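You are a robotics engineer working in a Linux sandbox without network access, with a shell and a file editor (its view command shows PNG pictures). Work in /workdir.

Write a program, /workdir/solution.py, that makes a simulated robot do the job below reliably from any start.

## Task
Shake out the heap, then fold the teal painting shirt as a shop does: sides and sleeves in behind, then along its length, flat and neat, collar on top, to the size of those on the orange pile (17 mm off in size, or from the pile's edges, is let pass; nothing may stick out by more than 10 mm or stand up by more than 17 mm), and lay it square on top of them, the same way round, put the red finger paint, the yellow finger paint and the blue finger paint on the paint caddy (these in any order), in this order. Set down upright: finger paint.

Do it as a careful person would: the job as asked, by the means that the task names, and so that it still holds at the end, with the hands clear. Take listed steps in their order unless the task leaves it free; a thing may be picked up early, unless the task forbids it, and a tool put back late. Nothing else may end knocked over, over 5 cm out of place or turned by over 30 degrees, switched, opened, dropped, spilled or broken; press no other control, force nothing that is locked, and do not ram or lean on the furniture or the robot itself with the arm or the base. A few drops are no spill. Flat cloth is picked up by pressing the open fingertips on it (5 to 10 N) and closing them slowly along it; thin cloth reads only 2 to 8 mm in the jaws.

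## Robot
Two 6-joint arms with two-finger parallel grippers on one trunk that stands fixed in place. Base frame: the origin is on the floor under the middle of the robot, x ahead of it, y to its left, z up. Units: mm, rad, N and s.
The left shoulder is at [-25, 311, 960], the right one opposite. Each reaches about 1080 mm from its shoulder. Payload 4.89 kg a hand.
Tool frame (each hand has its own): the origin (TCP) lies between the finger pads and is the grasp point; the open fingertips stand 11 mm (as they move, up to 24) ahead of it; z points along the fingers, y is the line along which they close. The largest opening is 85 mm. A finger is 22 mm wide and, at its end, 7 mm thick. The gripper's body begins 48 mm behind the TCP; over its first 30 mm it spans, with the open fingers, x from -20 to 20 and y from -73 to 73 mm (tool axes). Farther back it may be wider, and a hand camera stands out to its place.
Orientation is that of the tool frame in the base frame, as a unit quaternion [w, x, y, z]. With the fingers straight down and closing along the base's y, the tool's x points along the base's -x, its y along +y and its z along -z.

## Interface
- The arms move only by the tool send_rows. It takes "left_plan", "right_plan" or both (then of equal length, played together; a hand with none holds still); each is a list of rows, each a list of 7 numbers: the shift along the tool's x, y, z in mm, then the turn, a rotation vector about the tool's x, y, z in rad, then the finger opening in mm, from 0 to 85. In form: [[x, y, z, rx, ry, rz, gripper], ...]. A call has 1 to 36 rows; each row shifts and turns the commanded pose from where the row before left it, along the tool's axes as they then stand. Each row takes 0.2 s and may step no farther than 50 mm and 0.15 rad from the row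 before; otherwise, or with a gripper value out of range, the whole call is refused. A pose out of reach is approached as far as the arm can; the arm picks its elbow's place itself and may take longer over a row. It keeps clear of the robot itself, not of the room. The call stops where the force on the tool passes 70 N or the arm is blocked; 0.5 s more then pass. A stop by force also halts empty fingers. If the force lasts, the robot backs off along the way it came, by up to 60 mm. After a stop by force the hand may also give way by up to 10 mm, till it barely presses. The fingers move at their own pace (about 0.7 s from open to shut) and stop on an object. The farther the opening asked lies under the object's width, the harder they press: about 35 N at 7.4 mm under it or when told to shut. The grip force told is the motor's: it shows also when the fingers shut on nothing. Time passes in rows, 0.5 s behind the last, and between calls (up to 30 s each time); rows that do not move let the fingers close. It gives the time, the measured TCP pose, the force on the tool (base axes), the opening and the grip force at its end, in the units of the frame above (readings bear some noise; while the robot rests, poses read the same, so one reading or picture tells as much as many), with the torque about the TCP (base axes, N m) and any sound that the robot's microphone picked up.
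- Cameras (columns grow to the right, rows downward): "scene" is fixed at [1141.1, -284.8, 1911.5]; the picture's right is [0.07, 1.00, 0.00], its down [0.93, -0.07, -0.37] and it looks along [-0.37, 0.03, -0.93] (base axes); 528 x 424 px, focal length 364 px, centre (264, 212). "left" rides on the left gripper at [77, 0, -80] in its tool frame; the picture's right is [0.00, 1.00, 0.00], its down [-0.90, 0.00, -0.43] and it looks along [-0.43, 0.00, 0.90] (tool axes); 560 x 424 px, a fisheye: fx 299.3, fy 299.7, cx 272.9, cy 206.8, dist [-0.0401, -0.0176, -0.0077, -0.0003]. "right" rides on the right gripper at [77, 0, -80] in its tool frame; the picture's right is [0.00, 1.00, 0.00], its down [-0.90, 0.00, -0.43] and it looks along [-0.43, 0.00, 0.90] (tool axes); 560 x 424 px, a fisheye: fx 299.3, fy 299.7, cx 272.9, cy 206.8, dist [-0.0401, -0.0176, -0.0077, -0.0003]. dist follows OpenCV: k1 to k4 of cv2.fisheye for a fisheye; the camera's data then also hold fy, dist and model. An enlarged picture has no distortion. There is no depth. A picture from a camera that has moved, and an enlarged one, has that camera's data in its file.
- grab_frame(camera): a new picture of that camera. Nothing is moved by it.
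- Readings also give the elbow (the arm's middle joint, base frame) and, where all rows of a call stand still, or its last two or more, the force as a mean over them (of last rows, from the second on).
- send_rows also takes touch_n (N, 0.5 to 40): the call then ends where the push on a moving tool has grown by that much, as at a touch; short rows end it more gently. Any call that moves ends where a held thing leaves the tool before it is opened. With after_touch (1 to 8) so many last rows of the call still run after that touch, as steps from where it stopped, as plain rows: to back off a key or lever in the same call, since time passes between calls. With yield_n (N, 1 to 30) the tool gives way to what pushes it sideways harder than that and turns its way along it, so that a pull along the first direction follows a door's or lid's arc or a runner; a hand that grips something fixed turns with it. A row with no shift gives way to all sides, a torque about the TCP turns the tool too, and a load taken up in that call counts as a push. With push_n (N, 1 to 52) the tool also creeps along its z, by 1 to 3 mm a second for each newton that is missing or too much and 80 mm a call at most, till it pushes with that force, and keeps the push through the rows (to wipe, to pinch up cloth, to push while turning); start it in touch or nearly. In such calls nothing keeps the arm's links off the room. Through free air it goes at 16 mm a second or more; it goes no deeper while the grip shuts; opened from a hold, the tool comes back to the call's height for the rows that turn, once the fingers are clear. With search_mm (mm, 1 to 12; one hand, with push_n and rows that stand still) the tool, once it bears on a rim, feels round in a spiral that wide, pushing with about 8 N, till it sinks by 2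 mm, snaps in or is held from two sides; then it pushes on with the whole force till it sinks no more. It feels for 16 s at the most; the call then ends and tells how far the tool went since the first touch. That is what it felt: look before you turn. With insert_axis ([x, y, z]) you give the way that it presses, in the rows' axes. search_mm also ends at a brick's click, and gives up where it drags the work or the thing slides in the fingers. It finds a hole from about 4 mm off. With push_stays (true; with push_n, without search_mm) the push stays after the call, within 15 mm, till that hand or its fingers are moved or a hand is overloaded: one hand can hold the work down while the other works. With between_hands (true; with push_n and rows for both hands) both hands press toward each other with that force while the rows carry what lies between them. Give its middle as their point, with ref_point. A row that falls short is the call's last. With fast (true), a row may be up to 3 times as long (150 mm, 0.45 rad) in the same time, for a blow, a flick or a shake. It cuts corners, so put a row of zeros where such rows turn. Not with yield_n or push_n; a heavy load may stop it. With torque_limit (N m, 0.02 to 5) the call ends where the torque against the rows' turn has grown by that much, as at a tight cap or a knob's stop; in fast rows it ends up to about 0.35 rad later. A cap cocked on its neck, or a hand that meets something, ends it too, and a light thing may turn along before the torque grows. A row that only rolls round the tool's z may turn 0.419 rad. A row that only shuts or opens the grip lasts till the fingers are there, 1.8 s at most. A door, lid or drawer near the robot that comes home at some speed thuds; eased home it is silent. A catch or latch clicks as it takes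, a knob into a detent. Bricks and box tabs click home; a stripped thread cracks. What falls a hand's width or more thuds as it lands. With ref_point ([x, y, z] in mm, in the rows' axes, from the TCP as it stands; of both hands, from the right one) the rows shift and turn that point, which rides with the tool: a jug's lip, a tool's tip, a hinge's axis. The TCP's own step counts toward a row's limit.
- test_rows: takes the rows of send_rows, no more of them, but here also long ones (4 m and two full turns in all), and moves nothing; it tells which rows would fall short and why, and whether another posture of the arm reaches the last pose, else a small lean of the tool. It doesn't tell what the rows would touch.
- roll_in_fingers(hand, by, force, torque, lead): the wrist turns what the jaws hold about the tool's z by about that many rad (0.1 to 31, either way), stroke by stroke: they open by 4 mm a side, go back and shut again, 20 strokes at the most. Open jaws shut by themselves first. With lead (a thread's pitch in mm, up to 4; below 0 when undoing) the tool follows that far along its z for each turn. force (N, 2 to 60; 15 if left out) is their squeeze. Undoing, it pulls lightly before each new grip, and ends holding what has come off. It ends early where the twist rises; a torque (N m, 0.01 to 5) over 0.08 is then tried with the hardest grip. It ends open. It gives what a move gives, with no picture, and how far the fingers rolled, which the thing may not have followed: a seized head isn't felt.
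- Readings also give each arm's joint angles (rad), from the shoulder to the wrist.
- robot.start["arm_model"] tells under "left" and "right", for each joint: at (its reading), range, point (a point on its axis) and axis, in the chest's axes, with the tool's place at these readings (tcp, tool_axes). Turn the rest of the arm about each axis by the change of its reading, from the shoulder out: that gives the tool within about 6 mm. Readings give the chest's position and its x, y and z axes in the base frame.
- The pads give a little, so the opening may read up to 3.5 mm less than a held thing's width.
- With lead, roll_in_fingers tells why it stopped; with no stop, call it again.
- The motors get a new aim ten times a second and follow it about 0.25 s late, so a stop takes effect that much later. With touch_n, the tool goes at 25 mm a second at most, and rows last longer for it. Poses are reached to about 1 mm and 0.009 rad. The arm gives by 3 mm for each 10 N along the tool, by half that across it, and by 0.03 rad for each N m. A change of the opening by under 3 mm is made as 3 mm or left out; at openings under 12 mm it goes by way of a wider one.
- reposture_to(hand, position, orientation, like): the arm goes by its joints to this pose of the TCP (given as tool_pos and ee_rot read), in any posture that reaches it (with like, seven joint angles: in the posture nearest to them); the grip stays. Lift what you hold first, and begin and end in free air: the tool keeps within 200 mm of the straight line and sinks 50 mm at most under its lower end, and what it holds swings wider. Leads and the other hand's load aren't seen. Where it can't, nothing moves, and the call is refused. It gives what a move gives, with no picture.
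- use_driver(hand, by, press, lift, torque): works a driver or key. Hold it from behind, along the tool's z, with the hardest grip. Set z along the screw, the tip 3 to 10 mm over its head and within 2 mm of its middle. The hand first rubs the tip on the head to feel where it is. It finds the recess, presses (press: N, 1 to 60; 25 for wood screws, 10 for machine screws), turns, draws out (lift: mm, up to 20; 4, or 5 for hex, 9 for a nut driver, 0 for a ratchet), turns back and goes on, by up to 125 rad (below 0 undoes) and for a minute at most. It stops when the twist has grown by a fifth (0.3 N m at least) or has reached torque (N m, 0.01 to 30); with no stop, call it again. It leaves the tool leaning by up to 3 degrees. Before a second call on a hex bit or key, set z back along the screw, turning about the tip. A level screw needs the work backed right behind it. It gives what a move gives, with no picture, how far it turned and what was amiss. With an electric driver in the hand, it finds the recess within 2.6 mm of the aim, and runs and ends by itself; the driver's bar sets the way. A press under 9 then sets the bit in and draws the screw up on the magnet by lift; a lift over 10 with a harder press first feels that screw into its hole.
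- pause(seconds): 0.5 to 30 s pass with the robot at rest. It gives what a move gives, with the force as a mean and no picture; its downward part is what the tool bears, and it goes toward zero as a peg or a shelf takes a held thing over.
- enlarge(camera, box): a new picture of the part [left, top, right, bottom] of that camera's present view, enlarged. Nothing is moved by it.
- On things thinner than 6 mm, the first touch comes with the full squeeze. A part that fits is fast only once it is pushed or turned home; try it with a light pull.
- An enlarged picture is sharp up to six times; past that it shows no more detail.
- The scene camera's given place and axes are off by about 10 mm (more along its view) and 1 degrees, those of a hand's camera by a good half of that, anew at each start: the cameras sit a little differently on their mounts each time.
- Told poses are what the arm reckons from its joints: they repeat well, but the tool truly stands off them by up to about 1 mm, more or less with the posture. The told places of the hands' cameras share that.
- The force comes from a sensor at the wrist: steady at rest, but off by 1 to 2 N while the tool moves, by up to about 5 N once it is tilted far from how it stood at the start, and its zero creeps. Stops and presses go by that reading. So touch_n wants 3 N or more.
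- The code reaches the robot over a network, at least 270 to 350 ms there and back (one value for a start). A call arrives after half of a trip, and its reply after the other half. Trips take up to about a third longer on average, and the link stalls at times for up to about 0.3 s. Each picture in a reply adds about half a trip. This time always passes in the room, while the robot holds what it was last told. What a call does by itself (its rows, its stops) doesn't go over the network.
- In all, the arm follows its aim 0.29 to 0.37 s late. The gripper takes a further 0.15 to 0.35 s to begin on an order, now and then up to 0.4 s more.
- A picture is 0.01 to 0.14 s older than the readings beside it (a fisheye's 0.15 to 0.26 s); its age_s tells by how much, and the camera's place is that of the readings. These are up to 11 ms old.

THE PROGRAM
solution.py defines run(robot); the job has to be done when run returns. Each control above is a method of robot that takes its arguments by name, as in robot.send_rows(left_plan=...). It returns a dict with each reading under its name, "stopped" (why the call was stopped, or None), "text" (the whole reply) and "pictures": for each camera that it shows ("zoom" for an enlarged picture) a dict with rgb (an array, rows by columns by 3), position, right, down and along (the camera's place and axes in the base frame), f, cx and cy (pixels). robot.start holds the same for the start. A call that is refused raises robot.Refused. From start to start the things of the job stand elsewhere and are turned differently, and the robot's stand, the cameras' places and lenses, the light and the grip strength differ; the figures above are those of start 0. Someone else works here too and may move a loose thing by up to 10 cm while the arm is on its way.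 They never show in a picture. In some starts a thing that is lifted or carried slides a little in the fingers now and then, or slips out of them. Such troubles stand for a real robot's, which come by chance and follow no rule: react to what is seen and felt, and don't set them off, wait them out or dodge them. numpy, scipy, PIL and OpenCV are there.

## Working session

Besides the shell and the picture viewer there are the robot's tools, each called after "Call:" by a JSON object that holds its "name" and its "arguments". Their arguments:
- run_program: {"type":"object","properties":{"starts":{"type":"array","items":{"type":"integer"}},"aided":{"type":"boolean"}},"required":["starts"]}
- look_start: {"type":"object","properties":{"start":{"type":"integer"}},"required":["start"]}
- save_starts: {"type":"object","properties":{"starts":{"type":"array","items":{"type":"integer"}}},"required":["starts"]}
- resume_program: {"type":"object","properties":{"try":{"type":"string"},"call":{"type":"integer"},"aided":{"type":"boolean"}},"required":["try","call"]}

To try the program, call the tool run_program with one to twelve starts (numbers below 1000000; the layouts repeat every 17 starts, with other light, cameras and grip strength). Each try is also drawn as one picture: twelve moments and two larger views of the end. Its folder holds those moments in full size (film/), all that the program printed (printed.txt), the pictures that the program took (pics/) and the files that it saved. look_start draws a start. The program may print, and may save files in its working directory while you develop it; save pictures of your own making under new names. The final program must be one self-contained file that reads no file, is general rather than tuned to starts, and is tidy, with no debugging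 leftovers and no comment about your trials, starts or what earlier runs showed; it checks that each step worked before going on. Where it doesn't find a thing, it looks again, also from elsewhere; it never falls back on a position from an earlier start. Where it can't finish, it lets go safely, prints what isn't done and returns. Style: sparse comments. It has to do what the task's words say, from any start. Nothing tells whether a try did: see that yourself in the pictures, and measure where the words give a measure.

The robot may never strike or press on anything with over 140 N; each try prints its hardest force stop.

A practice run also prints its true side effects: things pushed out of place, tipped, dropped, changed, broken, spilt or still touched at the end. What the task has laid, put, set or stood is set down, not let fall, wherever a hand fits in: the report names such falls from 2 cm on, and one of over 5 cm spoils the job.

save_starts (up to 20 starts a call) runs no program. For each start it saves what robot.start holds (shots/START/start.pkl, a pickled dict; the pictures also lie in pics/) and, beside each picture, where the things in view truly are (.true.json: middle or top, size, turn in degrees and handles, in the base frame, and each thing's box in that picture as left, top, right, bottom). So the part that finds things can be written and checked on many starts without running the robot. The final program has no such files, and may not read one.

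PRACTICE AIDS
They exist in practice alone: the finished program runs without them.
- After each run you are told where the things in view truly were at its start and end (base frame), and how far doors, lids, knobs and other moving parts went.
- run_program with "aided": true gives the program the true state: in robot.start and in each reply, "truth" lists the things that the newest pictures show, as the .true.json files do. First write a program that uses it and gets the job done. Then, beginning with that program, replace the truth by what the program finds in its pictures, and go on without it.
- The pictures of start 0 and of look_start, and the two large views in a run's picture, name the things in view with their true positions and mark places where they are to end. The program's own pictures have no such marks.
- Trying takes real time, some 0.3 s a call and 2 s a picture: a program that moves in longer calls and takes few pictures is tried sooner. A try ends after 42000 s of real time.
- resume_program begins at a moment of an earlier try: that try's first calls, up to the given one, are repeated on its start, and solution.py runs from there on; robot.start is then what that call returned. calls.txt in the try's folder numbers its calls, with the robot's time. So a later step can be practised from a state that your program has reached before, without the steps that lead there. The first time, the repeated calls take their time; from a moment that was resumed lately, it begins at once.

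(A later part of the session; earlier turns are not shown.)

```bash
cd /workdir; cat src/e_hands.py src/z_run.py src/g_paints.py
```

```text
# ---------------------------------------------------------------- handling cloth

BODY = np.array([[x, y, -48] for x in (-22, 22) for y in (-60, 60)] + [[0, 0, -20]]
                + [[x, y, -110] for x in (-42, 42) for y in (-42, 42)]
                + [[x, y, z] for x in (60, 98) for y in (-20, 20) for z in (-65, -105)])


def hold(middle, az, span, rows=0, pitch=0.0, splay=0.0, rise=0.0, yaws=(-90, 90)):
    """Two hands side by side, facing az, reached after some rows; rise lifts the left one."""
    return np.array([*middle, az, span, pitch, splay, rise, *rad(yaws), rows], float)


def lean_to_reach(hand, P, R, margin=30, easing=0.3):
    """The least lean of the tool, to or from its shoulder, that lets the fingertips reach P."""
    axis = np.cross(heading(outward(hand, P)), UP)
    folded = joints(hand, P - 20 * R[:, 2], R)[0][3] > 2.45
    best = -np.inf, R
    for degrees in range(86):
        S = turn(axis * rad(-degrees if folded else degrees)) @ R
        q, left = joints(hand, P - 20 * S[:, 2], S)
        if q[3] < 2.45 if folded else left > margin - easing * degrees:
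            return S
        best = max(best, (left, S), key=lambda item: item[0])
    return best[1]


class Hands:
    """Moves of one or both hands with cloth."""

    def __init__(self, rig, table):
        self.rig, self.table, self.go, self.paths = rig, table, rig.go, rig.paths

    def headroom(self, p, R):
        points = p + BODY @ R.T
        return (points[:, 2] - self.table.floor(points)).min() - 4

    def pose(self, key, hand):
        az, span, pitch, splay, rise = key[3:8]
        P = key[:3] + heading(az + np.pi / 2) * SIDE[hand] * span / 2 + UP * rise * (hand == "left")
        P[2] = max(P[2], self.table.floor(P[None])[0] + 2)
        yaw = key[8 + HANDS.index(hand)]
        R = rz(az) @ turn([0, -pitch, 0]) @ turn([-splay * SIDE[hand], 0, 0]) @ aim(yaw)
        twist = az + yaw - outward(hand, P)
        R = lean_to_reach(hand, P, R @ rz(twist - np.clip(twist, -2.8, 2.8)))
        p = P - 20 * R[:, 2]
        return p + UP * max(0.0, -self.headroom(p, R)), R

    def held(self, az, **options):
        """The present hold, facing about az."""
        A, B = (p + 20 * R[:, 2] for p, R in (self.rig.told[hand] for hand in HANDS))
        return hold(at((A + B) / 2, B[2]), az + wrap(azimuth(B - A) + np.pi / 2 - az),
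                    np.linalg.norm((A - B)[:2]), rise=A[2] - B[2], **options)

    def rigid(self, az):
        """The present hold, and poses for holds that keep the hands as they stand to each other; span adds to theirs."""
        held = {hand: (p + 20 * R[:, 2], R) for hand, (p, R) in self.rig.told.items()}
        centre = (held["left"][0] + held["right"][0]) / 2

        def pose(key, hand, lean=True):
            offset = rz(key[3] - az) @ (held[hand][0] - centre)
            P = key[:3] + offset + unit(offset) * key[4] / 2
            R = rz(key[3]) @ turn([0, -key[5], 0]) @ turn([-key[6] * SIDE[hand], 0, 0]) @ rz(-az) @ held[hand][1]
            if lean and joints(hand, P - 20 * R[:, 2], R)[1] < 2:
                R = lean_to_reach(hand, P, R, 3, 0)
            return P - 20 * R[:, 2], R

        return hold(centre, az, 0), pose

    def carry(self, keys, calm=1, pose=None):
        """Paths through holds. Averaging over one swing of the cloth (calm rows) leaves it hanging still."""
        pose = pose or self.pose
        rows = [a + (b - a) * u for a, b in zip(keys, keys[1:]) for u in np.arange(1, b[-1] + 1) / b[-1]]
        rows = np.array([keys[0]] * (calm - 1) + rows + [keys[-1]] * (calm - 1))
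        paths = self.paths()
        for path in paths:
            odd = turn_of(path.R @ pose(keys[0], path.hand)[1].T)
            for i in range(len(rows) - calm + 1):
                p, R = pose(rows[i:i + calm].mean(0), path.hand)
                S = turn(odd * max(0.0, 1 - (i + 1) / 8)) @ R
                path.add(p + 20 * (R[:, 2] - S[:, 2]), S)
        return paths

    def stances(self, hand, P, z, az, lean=0):
        """Tool orientations for a pinch with the jaws across az, the nearest to a lean (degrees) first."""
        found = []
        for off in range(-60, 61, 5):
            if abs(az + rad(off) - outward(hand, P)) > 2.95:
                continue
            for tilt in range(-50, 66, 5):
                R = aim(az + rad(off), rad(tilt))
                p = touching(P, R, z)
                if min(spare(hand, p, R), spare(hand, p + 45 * UP, R)) > 7 and self.headroom(p, R) > 0:
                    found.append((abs(off) + 0.4 * abs(tilt - lean) + (tilt - lean) ** 2 / 400, R))
        if not found:
            raise Trouble("the shirt is out of reach")
        return sorted(found, key=lambda item: item[0])

    def pair_stance(self, points, z, yaws, leans):
        """Orientations for a pinch with both hands that keep the arms apart."""
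        left, right = (self.stances(hand, P, z, yaw, lean) for hand, P, yaw, lean in zip(HANDS, points, yaws, leans))
        pairs = sorted(((a + b, A, B) for a, A in left[:150] for b, B in right[:10]), key=lambda item: item[0])
        rooms = []
        for _, A, B in pairs:
            a, b = touching(points[0], A, z), touching(points[1], B, z)
            rooms.append(min(elbow_room((a + [0, y, 40], A), (b, B)) for y in (0, 60, 120)))
            if rooms[-1] > 8:
                break
        return pairs[np.argmax(rooms)][1:]

    def hover(self, spots, z, openings):
        paths = {}
        for hand in sorted(spots, reverse=True):
            (P, R), path, opening = spots[hand], self.rig.path(hand), openings[HANDS.index(hand)]
            over = touching(P, R, z + 40)
            if "right" in paths and P[1] < spots["right"][0][1] + 100:
                aside = over + [0, 170, 0]
                path.to(aside + UP * max(0.0, 15 - self.headroom(aside, R)), R, opening)
                path.wait(len(paths["right"].rows) - len(path.rows) - 3)
            else:
                path.to(over + 45 * UP, R, opening)
            paths[hand] = path.to(over, R, opening)
        self.go(*paths.values())

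    def pinch(self, spots, z, openings, least, push=9.5):
        """Presses the fingertips on the cloth and shuts them, again and harder where they catch too little."""
        rig = self.rig
        self.hover(spots, z, openings)
        free, wide = {hand: rig.force(hand)[2] for hand in spots}, dict(rig.grip)
        self.go(*(rig.path(hand).to(touching(P, R, z + 12), rows=2).to(touching(P, R, z, wide[hand]), rows=3).wait(2)
                  for hand, (P, R) in spots.items()))
        hands = list(spots)
        for attempt in range(3):
            # The fingertips advance as they shut, so the hand gives way.
            back = {hand: (fingertips(30) - fingertips(wide[hand])) * rig.told[hand][1][:, 2] for hand in hands}
            if attempt:
                self.go(*(rig.path(hand).by(back[hand], grip=wide[hand]).wait(3) for hand in hands))
            missing = {hand: np.clip(push + 1.5 * attempt - rig.force(hand)[2] + free[hand], -10, 8) for hand in hands}
            if max(abs(n) for n in missing.values()) > 1:
                self.go(*(rig.path(hand).by(-UP * n / 2.3).wait(1) for hand, n in missing.items()))
            if halfway := [rig.path(hand).jaws(wide[hand] / 2 + 15).jaws(30, 3, -0.6 * back[hand]).by(-0.4 * back[hand], rows=2)
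                           for hand in hands if wide[hand] > 40]:
                self.go(*halfway)
            rig.play(*(rig.path(hand).to(grip=0) for hand in hands))
            hands = [hand for hand in hands if rig.opening(hand) < least]
            if not hands:
                break
        return self.holding(spots)

    def pinch_both(self, points, yaws, openings, least, z=TABLE - 2.5, leans=(0, 0)):
        return self.pinch(dict(zip(HANDS, zip(points, self.pair_stance(points, z, yaws, leans)))), z, openings, least)

    def tauten(self, most):
        """Moves the right hand away from the left one until the cloth between them pulls."""
        away = unit(self.rig.told["right"][0] - self.rig.told["left"][0])
        self.rig.play(self.rig.path("right").by(most * away, step=3.5), touch_n=3.5)

    def holding(self, hands=HANDS):
        return min(self.rig.opening(hand) for hand in hands) >= 0.8

    def check_hold(self, hands=HANDS):
        if not self.holding(hands):
            raise Trouble("the shirt slipped from the fingers")

    def release(self, paths, opening, retreat, withdraw=0.0):
        """Opens the fingers at the end of the paths, draws them out of the cloth and clears the view."""
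        for path in paths:
            path.jaws(opening, 1).wait(4)
            for shift in (retreat - withdraw * path.R[:, 2], 60 * UP):
                P = path.p + 20 * path.R[:, 2] + shift
                R = lean_to_reach(path.hand, P, path.R)
                path.to(P - 20 * R[:, 2], R, rows=2)
        self.table.clear_view(paths)

    def let_go(self):
        """Brings what is still held down on the table, opens the fingers and takes the hands clear."""
        rig, table = self.rig, self.table
        held = [hand for hand in HANDS if rig.grip[hand] in (0, POT_GRIP) and self.holding([hand])]
        if held:
            hand, other = held[0], HANDS[held[0] == "left"]
            rig.play(rig.path(other).to(grip=50).by(70 * UP).to([430, 480 * SIDE[other], 1100], DOWN))
            p = rig.told[hand][0]
            if p[2] > CARRY + 20:
                P = np.array([table.edge + 190, table.right - 170, TABLE + 40])
                R = lean_to_reach(hand, P, aim(outward(hand, P)))
                rig.play(rig.path(hand).to(at(P, 1050), lean_to_reach(hand, at(P, 1050), R), step=25).to(at(P, CARRY), R, step=25))
            rig.play(rig.path(hand).to(at(rig.told[hand][0], TABLE + 30), step=10), touch_n=4)
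        for hand in HANDS:
            if rig.told[hand][0][2] < 900:
                rig.play(rig.path(hand).to(grip=max(52, rig.grip[hand])).by(100 * UP, step=20))


# ---------------------------------------------------------------- the job

def run(robot):
    rig = Rig(robot)
    table = Table(rig)
    shirt = Shirt(rig, table)
    jobs = [("shake out the heap", [table.survey, shirt.hang_by_cuff, shirt.take_free_cuff, shirt.shake_and_spread]),
            ("fold the sides in", [shirt.turn_over, shirt.fold_sides]),
            ("fold the shirt onto the pile", [shirt.fold_onto_pile, shirt.check_on_pile]),
            ("put the paints on the caddy", [Paints(rig, table).put_away])]
    try:
        while jobs:
            for step in jobs[0][1]:
                step()
            jobs.pop(0)
        print("All steps are done.")
    except (Trouble, robot.Refused) as trouble:
        print(f"Stopped: {trouble}. Not done: {'; '.join(name for name, _ in jobs)}.")
        with suppress(robot.Refused):
            shirt.hands.let_go()
# ---------------------------------------------------------------- the paints

def hand_points(opening):
    """Points on the fingers and the body of a hand, in its tool frame."""
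    fingers = [[x, side * (opening / 2 + y), z] for side in (1, -1) for x in (-11, 0, 11)
               for y, z in ((0, 22), (8, 22), (9, 0), (14, -15), (28, -35))]
    return np.concatenate([fingers, BODY, [[x, y, -48] for x in (-22, 22) for y in (-30, 0, 30)]])


class Paints:
    """Stands the pots in the caddy with the right hand."""

    def __init__(self, rig, table):
        self.rig, self.table, self.pots, self.caddy = rig, table, {}, None

    def survey(self):
        """Finds the caddy and the pots from above, and what is missing with the hand's camera."""
        rig, table = self.rig, self.table
        table.clear_view()
        centre = np.array([table.edge + 250, table.right - 640, TABLE])
        picture, grid = table.look(centre, [310, 330], TABLE + 45, 3.0)
        self.pots, self.caddy = {}, None
        for shift in (100, -100, None):
            self.caddy = self.caddy or find_caddy([picture], centre + [80, 0, 0], 260)
            for colour in PAINT_HUES if self.caddy else ():
                self.pots[colour] = self.pots.get(colour) or find_pot(picture, colour, grid, self.caddy)
            if shift is None or self.caddy and all(self.pots.values()):
                break
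            R = aim(outward("right", centre), rad(20), rad(90))
            rig.go(rig.path("right").to(viewing(centre + [0, shift, 0], R, 380, (-0.43, 0, 0.9)), R, 85).wait(2))
            picture = rig.picture("right")
        if not self.caddy:
            raise Trouble("the paint caddy was not found")
        self.pots = {colour: pot for colour, pot in self.pots.items() if pot}

    def missing(self):
        home = [colour for colour, (centre, axis) in self.pots.items() if axis[2] > 0.9 and inside(self.caddy, centre, 20)]
        return [colour for colour in PAINT_HUES if colour not in home]

    def clearance(self, points, held):
        """How near the points come to the table, the caddy and the other pots when they are lowered from above."""
        gaps = [points[:, 2] - np.where(points[:, 0] > self.table.edge - 8, TABLE + 3, 0)]
        aside = (np.abs((points - self.caddy[0]) @ rz(self.caddy[1]))[:, :2] - CADDY / 2).max(1)
        gaps.append(np.maximum(np.abs(aside + 2) - 2, points[:, 2] - CADDY_RIM + 4))
        for centre, axis in (pot for colour, pot in self.pots.items() if colour != held):
            aside = np.linalg.norm((points - centre)[:, :2], axis=1) - POT_RADIUS - 12 * (axis[2] < 0.5)
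            gaps.append(np.maximum(aside, points[:, 2] - centre[2] - POT_HEIGHT / 2))
        return np.min(gaps)

    def holds(self, colour, centre, axis, grasp, opening):
        """Costs and poses for a grasp (tilt, roll, way short of the axis) whose fingertips end at the pot's middle."""
        tilt, roll, short = grasp
        standing, points = axis[2] > 0.7, hand_points(opening)
        Q = np.eye(3) if standing else upright_to(axis)
        lid = centre + POT_HEIGHT / 2 * (axis - Q @ UP) + Q @ UP * (1 + 22 * np.cos(tilt) + 11 * np.sin(tilt))
        found = []
        for az in azimuth(axis) + rad(np.arange(0, 360, 10)):
            p, R = lid - short * Q @ heading(az), Q @ aim(az, tilt, roll)
            reach = min(spare("right", p, R), spare("right", at(p, CARRY), R))
            room = self.clearance(p + points @ R.T, colour) if reach > 4 and R[2, 2] < -0.4 and abs(self.wrist(p, R)) < 2.8 else 0
            if room > 1.5:
                # Jaws that close along a pot's lean set it straight.
                askew = 60 * abs(axis @ heading(az)) if standing else 60 * abs(R[2, 1])
                found.append((askew - 2 * min(room, 10) - 0.2 * min(reach, 30), p, R))
        return found

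    def places(self, colour, grasp, avoid=()):
        """Holds that stand the pot in a free corner of the caddy, the far ones cheaper."""
        others = [centre for name, (centre, _) in self.pots.items() if name != colour] + list(avoid)
        found = []
        for corner in ([29, 27, 0], [29, -27, 0], [-29, 27, 0], [-29, -27, 0]):
            slot = at(self.caddy[0] + rz(self.caddy[1]) @ corner, CADDY_FLOOR + POT_HEIGHT / 2)
            gap = min([54] + [np.linalg.norm((slot - centre)[:2]) for centre in others])
            far = (slot - self.caddy[0]) @ heading(outward("right", slot))
            if gap > 45:
                found += [(cost - 0.3 * far - 2 * gap, p, R) for cost, p, R in self.holds(colour, slot, UP, grasp, 52)]
        return found

    @staticmethod
    def wrist(p, R):
        return joints("right", p, R)[0][6]

    def plan(self, colour):
        """The grasp and the pose to pick with that also serve best for setting the pot down, or None."""
        plans, short = [], 0.0 if self.pots[colour][1][2] > 0.7 else 10.0
        for grasp in [(rad(tilt), roll, short) for tilt in (0, 10, 20, 30, 40, 50, 60) for roll in (0, np.pi)]:
            places = sorted(self.places(colour, grasp), key=lambda item: item[0])[:12]
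            for cost, p, R in self.holds(colour, *self.pots[colour], grasp, 66) if places else ():
                rest = min(more + 3 * abs(self.wrist(p, R) - self.wrist(q, S)) for more, q, S in places)
                plans.append((cost + rest + 8 * grasp[0] + 2 * abs(self.wrist(p, R) - self.wrist(*self.rig.told["right"])), grasp, p, R))
        return min(plans, key=lambda item: item[0])[1:] if plans else None

    def pick(self, colour):
        """Looks again from over the pot, grips its lid and lifts it; gives the grasp, or None where that failed."""
        rig = self.rig
        for _ in range(3):
            if not (plan := self.plan(colour)):
                return None
            grasp, p, R = plan
            if np.linalg.norm(rig.told["right"][0] - at(p, CARRY)) < 15 and rig.told["right"][1][:, 1] @ R[:, 1] > 0.9:
                break
            rig.go(rig.path("right").to(at(p, CARRY), R, 66).wait(2))
            centre, axis = self.pots[colour]
            pot = find_pot(rig.picture("right"), colour, Map(centre, 130, centre[2] + 20, 3.0), self.caddy, 0.6 * axis[2])
            if pot is None:
                return None
            if axis[2] > 0.7 < pot[1][2] and np.linalg.norm(pot[0] - centre) < 15:
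                pot = pot[0] + POT_HEIGHT / 2 * (pot[1] - axis), axis
            self.pots[colour] = pot
        rig.go(rig.path("right").to(at(p, CARRY), R, 66).to(p + 45 * UP))
        if rig.play(rig.path("right").to(p, step=15), touch_n=8):
            rig.play(rig.path("right").to(grip=POT_GRIP))
        if not self.holding():
            rig.play(rig.path("right").to(grip=66))
        rig.play(rig.path("right").to(at(rig.told["right"][0], CARRY), step=25))
        return grasp if self.holding() else None

    def holding(self):
        return 38 < self.rig.opening("right") < 47

    def set_down(self, colour, grasp):
        """Looks again from over the caddy and lowers the pot until it stands."""
        rig, avoid = self.rig, []
        for _ in range(6):
            here = rig.told["right"]
            places = self.places(colour, grasp, avoid) or self.places(colour, grasp)
            if not places:
                raise Trouble(f"there is no place for the {colour} paint")
            _, p, R = min(places, key=lambda item: item[0] + 3 * abs(self.wrist(*item[1:]) - self.wrist(*here)))
            if np.linalg.norm(here[0] - at(p, CARRY)) > 15:
                rig.play(rig.path("right").to(at(p, CARRY), R, step=30).wait(2))
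                if not self.holding():
                    return
                self.follow_caddy()
                continue
            for inward in (0.0, 0.3):
                spot = p + inward * at(self.caddy[0] - p, 0)
                rig.play(rig.path("right").to(spot + 68 * UP, R))
                rig.play(rig.path("right").to(spot - 8 * UP, step=10), touch_n=4)
                if not self.holding() or rig.told["right"][0][2] < p[2] + 15:
                    rig.play(rig.path("right").to(grip=52))
                    rig.go(rig.path("right").by(40 * UP, step=15).to(at(spot, CARRY)))
                    return
                rig.play(rig.path("right").to(at(spot, CARRY)))
            avoid.append(p)
        raise Trouble(f"the {colour} paint could not be set down")

    def follow_caddy(self):
        old, az = self.caddy
        found = find_caddy([self.table.look(old, 200, CADDY_RIM)[0], self.rig.picture("right")], old, 115)
        if found:
            spin = rz(wrap(4 * (found[1] - az)) / 4)
            for colour, (centre, axis) in self.pots.items():
                if inside(self.caddy, centre):
                    self.pots[colour] = found[0] + spin @ (centre - old), axis
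            self.caddy = found

    def put_away(self):
        tries = dict.fromkeys(PAINT_HUES, 0)
        self.survey()
        while waiting := [colour for colour in self.missing() if colour in self.pots and tries[colour] < 4]:
            colour = min(waiting, key=lambda name: (tries[name], self.pots[name][1][2] > 0.7, self.pots[name][0][0]))
            tries[colour] += 1
            if grasp := self.pick(colour):
                self.set_down(colour, grasp)
            self.survey()
        if self.missing():
            raise Trouble("not on the caddy: " + ", ".join(self.missing()))
```

```bash
cd /workdir; cat src/a_geom.py src/b_cam.py src/c_rig.py
```

```text
from contextlib import suppress

import cv2
import numpy as np
from scipy import ndimage
from scipy.optimize import least_squares, minimize
from scipy.signal import find_peaks
from scipy.spatial import cKDTree
from scipy.spatial.transform import Rotation
from scipy.stats import theilslopes

rad = np.radians
UP = np.array([0.0, 0.0, 1.0])
DOWN = np.diag([-1.0, 1.0, -1.0])
HANDS = ("left", "right")
SIDE = {"left": 1, "right": -1}


class Trouble(Exception):
    """A step did not work and cannot be made good."""


# ---------------------------------------------------------------- geometry

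def unit(v):
    v = np.asarray(v, float)
    return v / (np.linalg.norm(v) + 1e-12)


def turn(vector):
    return Rotation.from_rotvec(vector).as_matrix()


def turn_of(R):
    return Rotation.from_matrix(R).as_rotvec()


def rz(angle):
    return turn([0, 0, angle])


def heading(angle):
    return np.array([np.cos(angle), np.sin(angle), 0.0])


def azimuth(v):
    return np.arctan2(v[1], v[0])


def wrap(angle):
    return (angle + np.pi) % (2 * np.pi) - np.pi


def at(p, z):
    return np.array([p[0], p[1], z], float)


def ease(u):
    return u * u * (3 - 2 * u)


def blend(R0, R1, u):
    return R0 @ turn(u * turn_of(R0.T @ R1))


def aim(az, tilt=0.0, roll=0.0):
    """Fingers leaning from straight down toward az; with no roll they close across az."""
    return rz(az) @ turn([0, -tilt, 0]) @ DOWN @ rz(roll)


def frame(along, closing):
    z = unit(along)
    y = unit(closing - z * np.dot(closing, z))
    return np.column_stack([np.cross(y, z), y, z])


def outward(hand, p):
    """Azimuth of the arm's plane when its wrist is over p."""
    w = np.asarray(p[:2], float) - [60, 420 * SIDE[hand]]
    return azimuth(w) + SIDE[hand] * np.arcsin(min(1.0, 134 / np.linalg.norm(w)))


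def joints(hand, p, R):
    """Joint angles for a tool pose, and the reach in mm that is then left."""
    M = np.diag([1.0, SIDE[hand], 1.0])
    z, x = M @ R[:, 2], M @ R[:, 0]
    w = M @ np.asarray(p, float) - 242 * z - [60, 420, 960]
    q1 = -azimuth(w) - np.arcsin(min(1.0, 134 / np.hypot(w[0], w[1])))
    d, n = heading(-q1), heading(-q1 - np.pi / 2)
    q5 = np.arccos(np.clip(z @ n, -0.9999, 0.9999))
    u = z - np.cos(q5) * n
    phi = np.arctan2(-u @ d, -u[2])
    axis = np.cos(phi) * d - np.sin(phi) * UP
    w = w - 100 * axis
    length = np.hypot(w @ d, w[2])
    q3 = np.arccos(np.clip((length ** 2 - 425 ** 2 - 392 ** 2) / (2 * 425 * 392), -1, 1))
    q2 = np.arctan2(w @ d, w[2]) - np.arctan2(392 * np.sin(q3), 425 + 392 * np.cos(q3))
    q4 = (q2 + q3 - phi + 1.3) % (2 * np.pi) - 1.3
    q6 = np.arctan2(x @ np.cross(z, axis), -x @ axis)
    return np.array([q1, q2, 0.0, q3, q4, q5, q6]), 817 - length


def spare(hand, p, R):
    """How comfortably a pose is reached, in mm; below zero it is not."""
    q, left = joints(hand, p, R)
    return min(left, 300 * (3.02 - abs(q[6])), 300 * (np.sin(q[5]) - 0.25), 300 * (2.6 - q[3]), 300 * (4.7 - q[4]))


def bones(hand, p, R):
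    """Points along the upper arm, and along the rest of the arm."""
    q, mirror = joints(hand, p, R)[0], np.array([1.0, SIDE[hand], 1.0])
    d, n, shoulder = heading(-q[0]), heading(-q[0] - np.pi / 2), np.array([60.0, 420, 960])
    elbow = shoulder + 425 * (np.sin(q[1]) * d + np.cos(q[1]) * UP)
    wrist = elbow + 392 * (np.sin(q[1] + q[3]) * d + np.cos(q[1] + q[3]) * UP)
    chain = [mirror * v for v in (elbow + 11 * n, wrist + 11 * n, wrist + 134 * n)] + [p - 242 * R[:, 2], p - 65 * R[:, 2]]
    return (mirror * np.linspace(shoulder + 138 * n, elbow + 138 * n, 12),
            np.concatenate([np.linspace(a, b, 10) for a, b in zip(chain, chain[1:])]))


def elbow_room(left, right):
    """How far the arms stay from stopping each other, in mm."""
    return min(np.linalg.norm(a[:, None] - b[None], axis=-1).min() - (135 if i and j else 175)
               for i, a in enumerate(bones("left", *left)) for j, b in enumerate(bones("right", *right)))


def fingertips(opening):
    """How far the fingertips stand ahead of the TCP."""
    return np.sqrt(57 ** 2 - (opening / 2 - 6.3) ** 2) - 33


def touching(P, R, z, opening=20):
    """The TCP that puts the lowest edge of the fingers on P, at height z."""
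    return at(P, z) - R @ [-10.7 * np.clip(8 * R[2, 0], -1, 1), 0, fingertips(opening)]


def viewing(target, R, distance, ray=(-0.14, 0.0, 0.99)):
    """The TCP from which the hand's camera has the target along a ray."""
    return target - distance * (R @ ray) - R @ [77, 0, -80]


# ---------------------------------------------------------------- pictures

WOOD = np.array([163.0, 136.0, 97.0])


class Picture:
    """A picture whose camera pose is read through the mount corrections found so far."""

    def __init__(self, data, camera, mounts):
        self.data, self.camera, self.mounts = data, camera, mounts
        self.rgb = np.ascontiguousarray(data["rgb"])
        self.fisheye = data.get("model") == "fisheye"
        self.focal = np.array([data["f"], data.get("fy", data["f"])])
        self.centre = np.array([data["cx"], data["cy"]]) - 0.5
        axes = np.column_stack([data["right"], data["down"], data["along"]])
        self.axes = Rotation.from_matrix(axes).as_matrix()

    def pose(self):
        fix = self.mounts[self.camera]
        return np.asarray(self.data["position"]) + self.axes @ fix[:3], self.axes @ turn(fix[3:])

    def _bend(self, t):
        return t * (1 + sum(k * t ** (2 * i + 2) for i, k in enumerate(self.data["dist"])))

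    def pixels(self, points):
        origin, axes = self.pose()
        c = (np.asarray(points, float) - origin) @ axes
        if self.fisheye:
            r = np.hypot(c[..., 0], c[..., 1]) + 1e-9
            t = np.arctan2(r, c[..., 2])
            scale = np.where(t < 1.15, self._bend(t), 9.0) / r
        else:
            scale = 1 / np.maximum(c[..., 2], 1e-3)
        return self.centre + self.focal * c[..., :2] * scale[..., None]

    def rays(self, pixels):
        v = (np.asarray(pixels, float) - self.centre) / self.focal
        if self.fisheye:
            r = np.linalg.norm(v, axis=-1) + 1e-9
            grid = np.linspace(0, 1.3, 400)
            v = v * (np.tan(np.interp(r, self._bend(grid), grid)) / r)[..., None]
        d = np.concatenate([v, np.ones_like(v[..., :1])], -1) @ self.pose()[1].T
        return d / np.linalg.norm(d, axis=-1, keepdims=True)

    def on_plane(self, pixels, z):
        origin, d = self.pose()[0], self.rays(pixels)
        return origin + d * ((z - origin[2]) / d[..., 2])[..., None]

    def sample(self, points, image=None):
        uv = self.pixels(points).astype(np.float32)
        return cv2.remap(self.rgb if image is None else image, uv[..., 0], uv[..., 1], cv2.INTER_LINEAR)


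class Map:
    """A level grid: rows run along the base's x, columns along its y."""

    def __init__(self, centre, half, z, step=1.0):
        half = np.broadcast_to(half, 2)
        self.origin, self.z, self.step = np.asarray(centre[:2], float) - half, z, step
        self.shape = tuple(int(2 * h / step) for h in half)
        self.points = self.place(np.moveaxis(np.indices(self.shape), 0, -1))

    def place(self, cells):
        xy = self.origin + np.asarray(cells, float) * self.step
        return np.concatenate([xy, np.full_like(xy[..., :1], self.z)], -1)

    def cell(self, points):
        return (np.asarray(points, float)[..., :2] - self.origin) / self.step

    def read(self, image, points):
        cells = np.moveaxis(self.cell(points), -1, 0)
        return ndimage.map_coordinates(image.astype(np.float32), cells, order=1, mode="nearest")


def hsv(rgb):
    h, s, v = np.moveaxis(cv2.cvtColor(rgb.astype(np.float32) / 255, cv2.COLOR_RGB2HSV), -1, 0)
    return h, s, v


def is_wood(rgb):
    h, s, v = hsv(rgb)
    return (h > 15) & (h < 58) & (s > 0.08) & (s < 0.66) & (v > 0.25)


def disc(radius):
    return cv2.getStructuringElement(cv2.MORPH_ELLIPSE, (2 * int(radius) + 1,) * 2)


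def opened(mask, radius):
    return cv2.morphologyEx(mask.astype(np.uint8), cv2.MORPH_OPEN, disc(radius)) > 0


def closed(mask, radius):
    return cv2.morphologyEx(mask.astype(np.uint8), cv2.MORPH_CLOSE, disc(radius)) > 0


def blobs(mask, least=1):
    """The connected parts of a mask, the largest first."""
    labels, count = ndimage.label(mask)
    sizes = np.bincount(labels.ravel(), minlength=count + 1)[1:]
    return [labels == i + 1 for i in np.argsort(-sizes) if sizes[i] >= least]


# ---------------------------------------------------------------- calibration on the table's grain

def grain(picture, grid):
    rgb = picture.sample(grid.points)
    origin = picture.pose()[0]
    steep = np.linalg.norm(grid.points - origin, axis=-1) < 1.75 * (origin[2] - grid.z)
    good = cv2.erode((is_wood(rgb) & steep).astype(np.uint8), disc(3))
    tone = np.log(rgb[..., 1:].astype(np.float32).sum(-1) + 20)

    def smooth(sigma):
        weight = good.astype(np.float32)
        return cv2.GaussianBlur(tone * weight, (0, 0), sigma) / (cv2.GaussianBlur(weight, (0, 0), sigma) + 1e-4)

    fine = (smooth(0.8) - smooth(3.0)) * good
    # The grain runs mostly one way; weighting the changes along it pins down both directions.
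    return fine + 2.5 * cv2.Sobel(cv2.GaussianBlur(fine, (0, 0), 1.0), -1, 1, 0, ksize=1) * good, good


def match_grain(a, b, grid, reach, half=20):
    """Places in a, where they show in b, and how sharply that is known."""
    (ta, ga), (tb, gb) = a, b
    found, pad = [], half + reach
    both = cv2.blur((ga & gb).astype(np.float32), (2 * half, 2 * half))
    for i in range(pad, grid.shape[0] - pad, half + 4):
        for j in range(pad, grid.shape[1] - pad, half + 4):
            if both[i, j] < 0.85:
                continue
            score = cv2.matchTemplate(tb[i - pad:i + pad, j - pad:j + pad],
                                      ta[i - half:i + half, j - half:j + half], cv2.TM_CCOEFF_NORMED)
            r, c = np.unravel_index(np.argmax(score), score.shape)
            if score[r, c] < 0.6 or not (0 < r < 2 * reach and 0 < c < 2 * reach):
                continue
            s = score[r - 1:r + 2, c - 1:c + 2].astype(float)
            cross = (s[0, 2] + s[2, 0] - s[0, 0] - s[2, 2]) / 4
            curve = np.array([[2 * s[1, 1] - s[0, 1] - s[2, 1], cross], [cross, 2 * s[1, 1] - s[1, 0] - s[1, 2]]])
            if np.linalg.eigvalsh(curve)[0] < 0.01:
                continue
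            shift = np.linalg.solve(curve, [(s[2, 1] - s[0, 1]) / 2, (s[1, 2] - s[1, 0]) / 2])
            found.append((grid.place([i, j]), grid.place([i + r - reach, j + c - reach] + shift),
                          np.linalg.cholesky(curve / 0.15).T))
    return found


def calibrate(pictures, mounts, grid):
    """Corrects the mounts so that all pictures agree on the table top; gives the matches per camera."""
    names = list(mounts)
    prior = np.concatenate([[9, 9, 14, .014, .014, .014] if n == "scene" else [4, 4, 5, .008, .008, .008]
                            for n in names])
    for reach, loose in ((22, 3.0), (8, 1.0), (3, 0.6)):
        grains = [grain(p, grid) for p in pictures]
        pairs = []
        for i, a in enumerate(pictures):
            for j, b in enumerate(pictures[:i]):
                if a.camera == b.camera == "scene":
                    continue
                found = match_grain(grains[i], grains[j], grid, reach)
                if len(found) >= 3:
                    pa, pb, weight = map(np.array, zip(*found))
                    pairs.append((a, a.pixels(pa), b, b.pixels(pb), weight))

        def residuals(x):
            mounts.update(zip(names, (x * prior).reshape(-1, 6)))
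            gaps = [np.einsum("nij,nj->ni", w, (a.on_plane(ua, grid.z) - b.on_plane(ub, grid.z))[:, :2]).ravel()
                    for a, ua, b, ub, w in pairs]
            return np.concatenate(gaps + [0.4 * loose * x])

        start = np.concatenate([mounts[n] for n in names]) / prior
        fit = least_squares(residuals, start, loss="cauchy" if reach < 20 else "soft_l1", f_scale=loose, max_nfev=30)
        residuals(fit.x)
    return {n: sum(len(ua) for a, ua, b, _, _ in pairs if n in (a.camera, b.camera)) for n in names}


# ---------------------------------------------------------------- motion

class Path:
    """The rows of one hand, as poses in the base frame."""

    def __init__(self, hand, p, R, grip):
        self.hand, self.start, self.p, self.R, self.grip, self.rows = hand, p, p, R, grip, []

    def add(self, p, R, grip=None):
        self.p, self.R = np.asarray(p, float), R
        self.grip = self.grip if grip is None else float(grip)
        self.rows.append((self.p, self.R, self.grip))
        return self

    def to(self, p=None, R=None, grip=None, step=45.0, rows=1, smooth=False):
        p0, R0 = self.p, self.R
        p, R = p0 if p is None else np.asarray(p, float), R0 if R is None else R
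        roll = 0.0
        if step:
            # A large roll goes the way that the wrist's range allows.
            roll = joints(self.hand, p0, R0)[0][6] - joints(self.hand, p, R)[0][6]
            roll = SIDE[self.hand] * roll if abs(roll) > 2.5 else 0.0
            R = R @ rz(-roll)
            need = max(np.linalg.norm(p - p0) / step, np.linalg.norm(turn_of(R0.T @ R) + roll * UP) / 0.14)
            rows = max(rows, int(np.ceil(need * (1.5 if smooth else 1.0))))
        for u in np.arange(1, rows + 1) / rows:
            u = ease(u) if smooth else u
            self.add(p0 + (p - p0) * u, blend(R0, R, u) @ rz(roll * u), grip)
        return self

    def by(self, shift, **options):
        return self.to(self.p + shift, **options)

    def wait(self, rows):
        for _ in range(rows):
            self.add(self.p, self.R)
        return self

    def jaws(self, grip, rows=3, shift=(0, 0, 0.2)):
        """Works the fingers evenly; the small shift keeps the rows at their usual pace."""
        p0, g0 = self.p, self.grip
        for u in np.arange(1, rows + 1) / rows:
            self.add(p0 + u * np.asarray(shift), self.R, g0 + (grip - g0) * u)
        return self


def calmed(path, rows):
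    """The path averaged over the rows of one swing, which leaves hanging cloth still."""
    places = np.array([path.start] * (rows - 1) + [row[0] for row in path.rows] + [path.p] * (rows - 1))
    path.wait(rows - 1)
    path.rows = [(places[i:i + rows].mean(0), R, grip) for i, (_, R, grip) in enumerate(path.rows)]
    return path


class Rig:
    """The robot, with the poses that it was last told and the cameras' corrections."""

    def __init__(self, robot):
        self.robot, self.reading = robot, robot.start
        self.mounts = {name: np.zeros(6) for name in ("scene",) + HANDS}
        self.gains = {}
        self.told = {hand: self.measured(hand) for hand in HANDS}
        self.grip = {hand: min(85.0, self.opening(hand)) for hand in HANDS}

    def measured(self, hand):
        w, x, y, z = self.reading[hand + "_ee_rot"]
        return np.array(self.reading[hand + "_tool_pos"], float), Rotation.from_quat([x, y, z, w]).as_matrix()

    def opening(self, hand):
        return self.reading[hand + "_opening"]

    def force(self, hand):
        return np.array(self.reading[hand + "_force"], float)

    def call(self, name, **arguments):
        reply = getattr(self.robot, name)(**arguments)
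        if "left_tool_pos" in reply:
            self.reading = reply
        return reply

    def path(self, hand):
        return Path(hand, *self.told[hand], self.grip[hand])

    def paths(self):
        return [self.path(hand) for hand in HANDS]

    def go(self, *paths, **options):
        if not self.play(*paths, **options):
            raise Trouble("an arm was stopped")

    def play(self, *paths, **options):
        """Runs the paths together; tells whether they ran to their end."""
        count = max(len(path.rows) for path in paths)
        limit = 3 if options.get("fast") else 1
        wanted, paths = paths, [self.path(path.hand) for path in paths]
        for rows in zip(*(path.wait(count - len(path.rows)).rows for path in wanted)):
            parts = max(max(np.linalg.norm(p - path.p) / 49, np.linalg.norm(turn_of(path.R.T @ R)) / 0.147)
                        for path, (p, R, _) in zip(paths, rows))
            for path, row in zip(paths, rows):
                path.to(*row, rows=max(1, int(np.ceil(parts / limit))), step=None)
        for first in range(0, len(paths[0].rows), 36):
            plans = {}
            for path in paths:
                p, R = self.told[path.hand]
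                plans[path.hand + "_plan"] = plan = []
                for q, S, grip in path.rows[first:first + 36]:
                    plan.append([float(v) for v in (*(R.T @ (q - p)), *turn_of(R.T @ S), grip)])
                    p, R = q, S
            stopped = self.call("send_rows", **plans, **options)["stopped"]
            whole = not stopped
            for path in paths:
                p, R, self.grip[path.hand] = path.rows[first:first + 36][-1]
                now = self.measured(path.hand)
                give = 0.45 * np.linalg.norm(self.force(path.hand))
                miss = max(np.linalg.norm(now[0] - p), 200 * np.linalg.norm(turn_of(now[1].T @ R))) - give
                self.told[path.hand] = now if stopped or miss > 3 else (p, R)
                whole = whole and miss < 15
            if not whole:
                return False
        return True

    def balanced(self, data, camera):
        """A camera's colours are balanced on its first view of the table's wood."""
        if camera not in self.gains:
            rgb = Picture(data, camera, self.mounts).sample(Map([860, 0], [180, 640], TABLE, 8.0).points)
            self.gains[camera] = WOOD / np.median(rgb[is_wood(rgb)], axis=0)
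        return Picture(dict(data, rgb=np.clip(data["rgb"] * self.gains[camera], 0, 255).astype(np.uint8)), camera, self.mounts)

    def picture(self, camera):
        return self.balanced(self.call("grab_frame", camera=camera)["pictures"][camera], camera)

    def close_up(self, overview, points):
        """An enlarged scene picture that takes in the points."""
        uv = overview.pixels(points)
        size = overview.rgb.shape[1::-1]
        low, high = np.clip(uv.min(0), 0, size), np.clip(uv.max(0), 0, size)
        reply = self.call("enlarge", camera="scene", box=[int(v) for v in (*low, *high)])
        return self.balanced(reply["pictures"]["zoom"], "scene")
```

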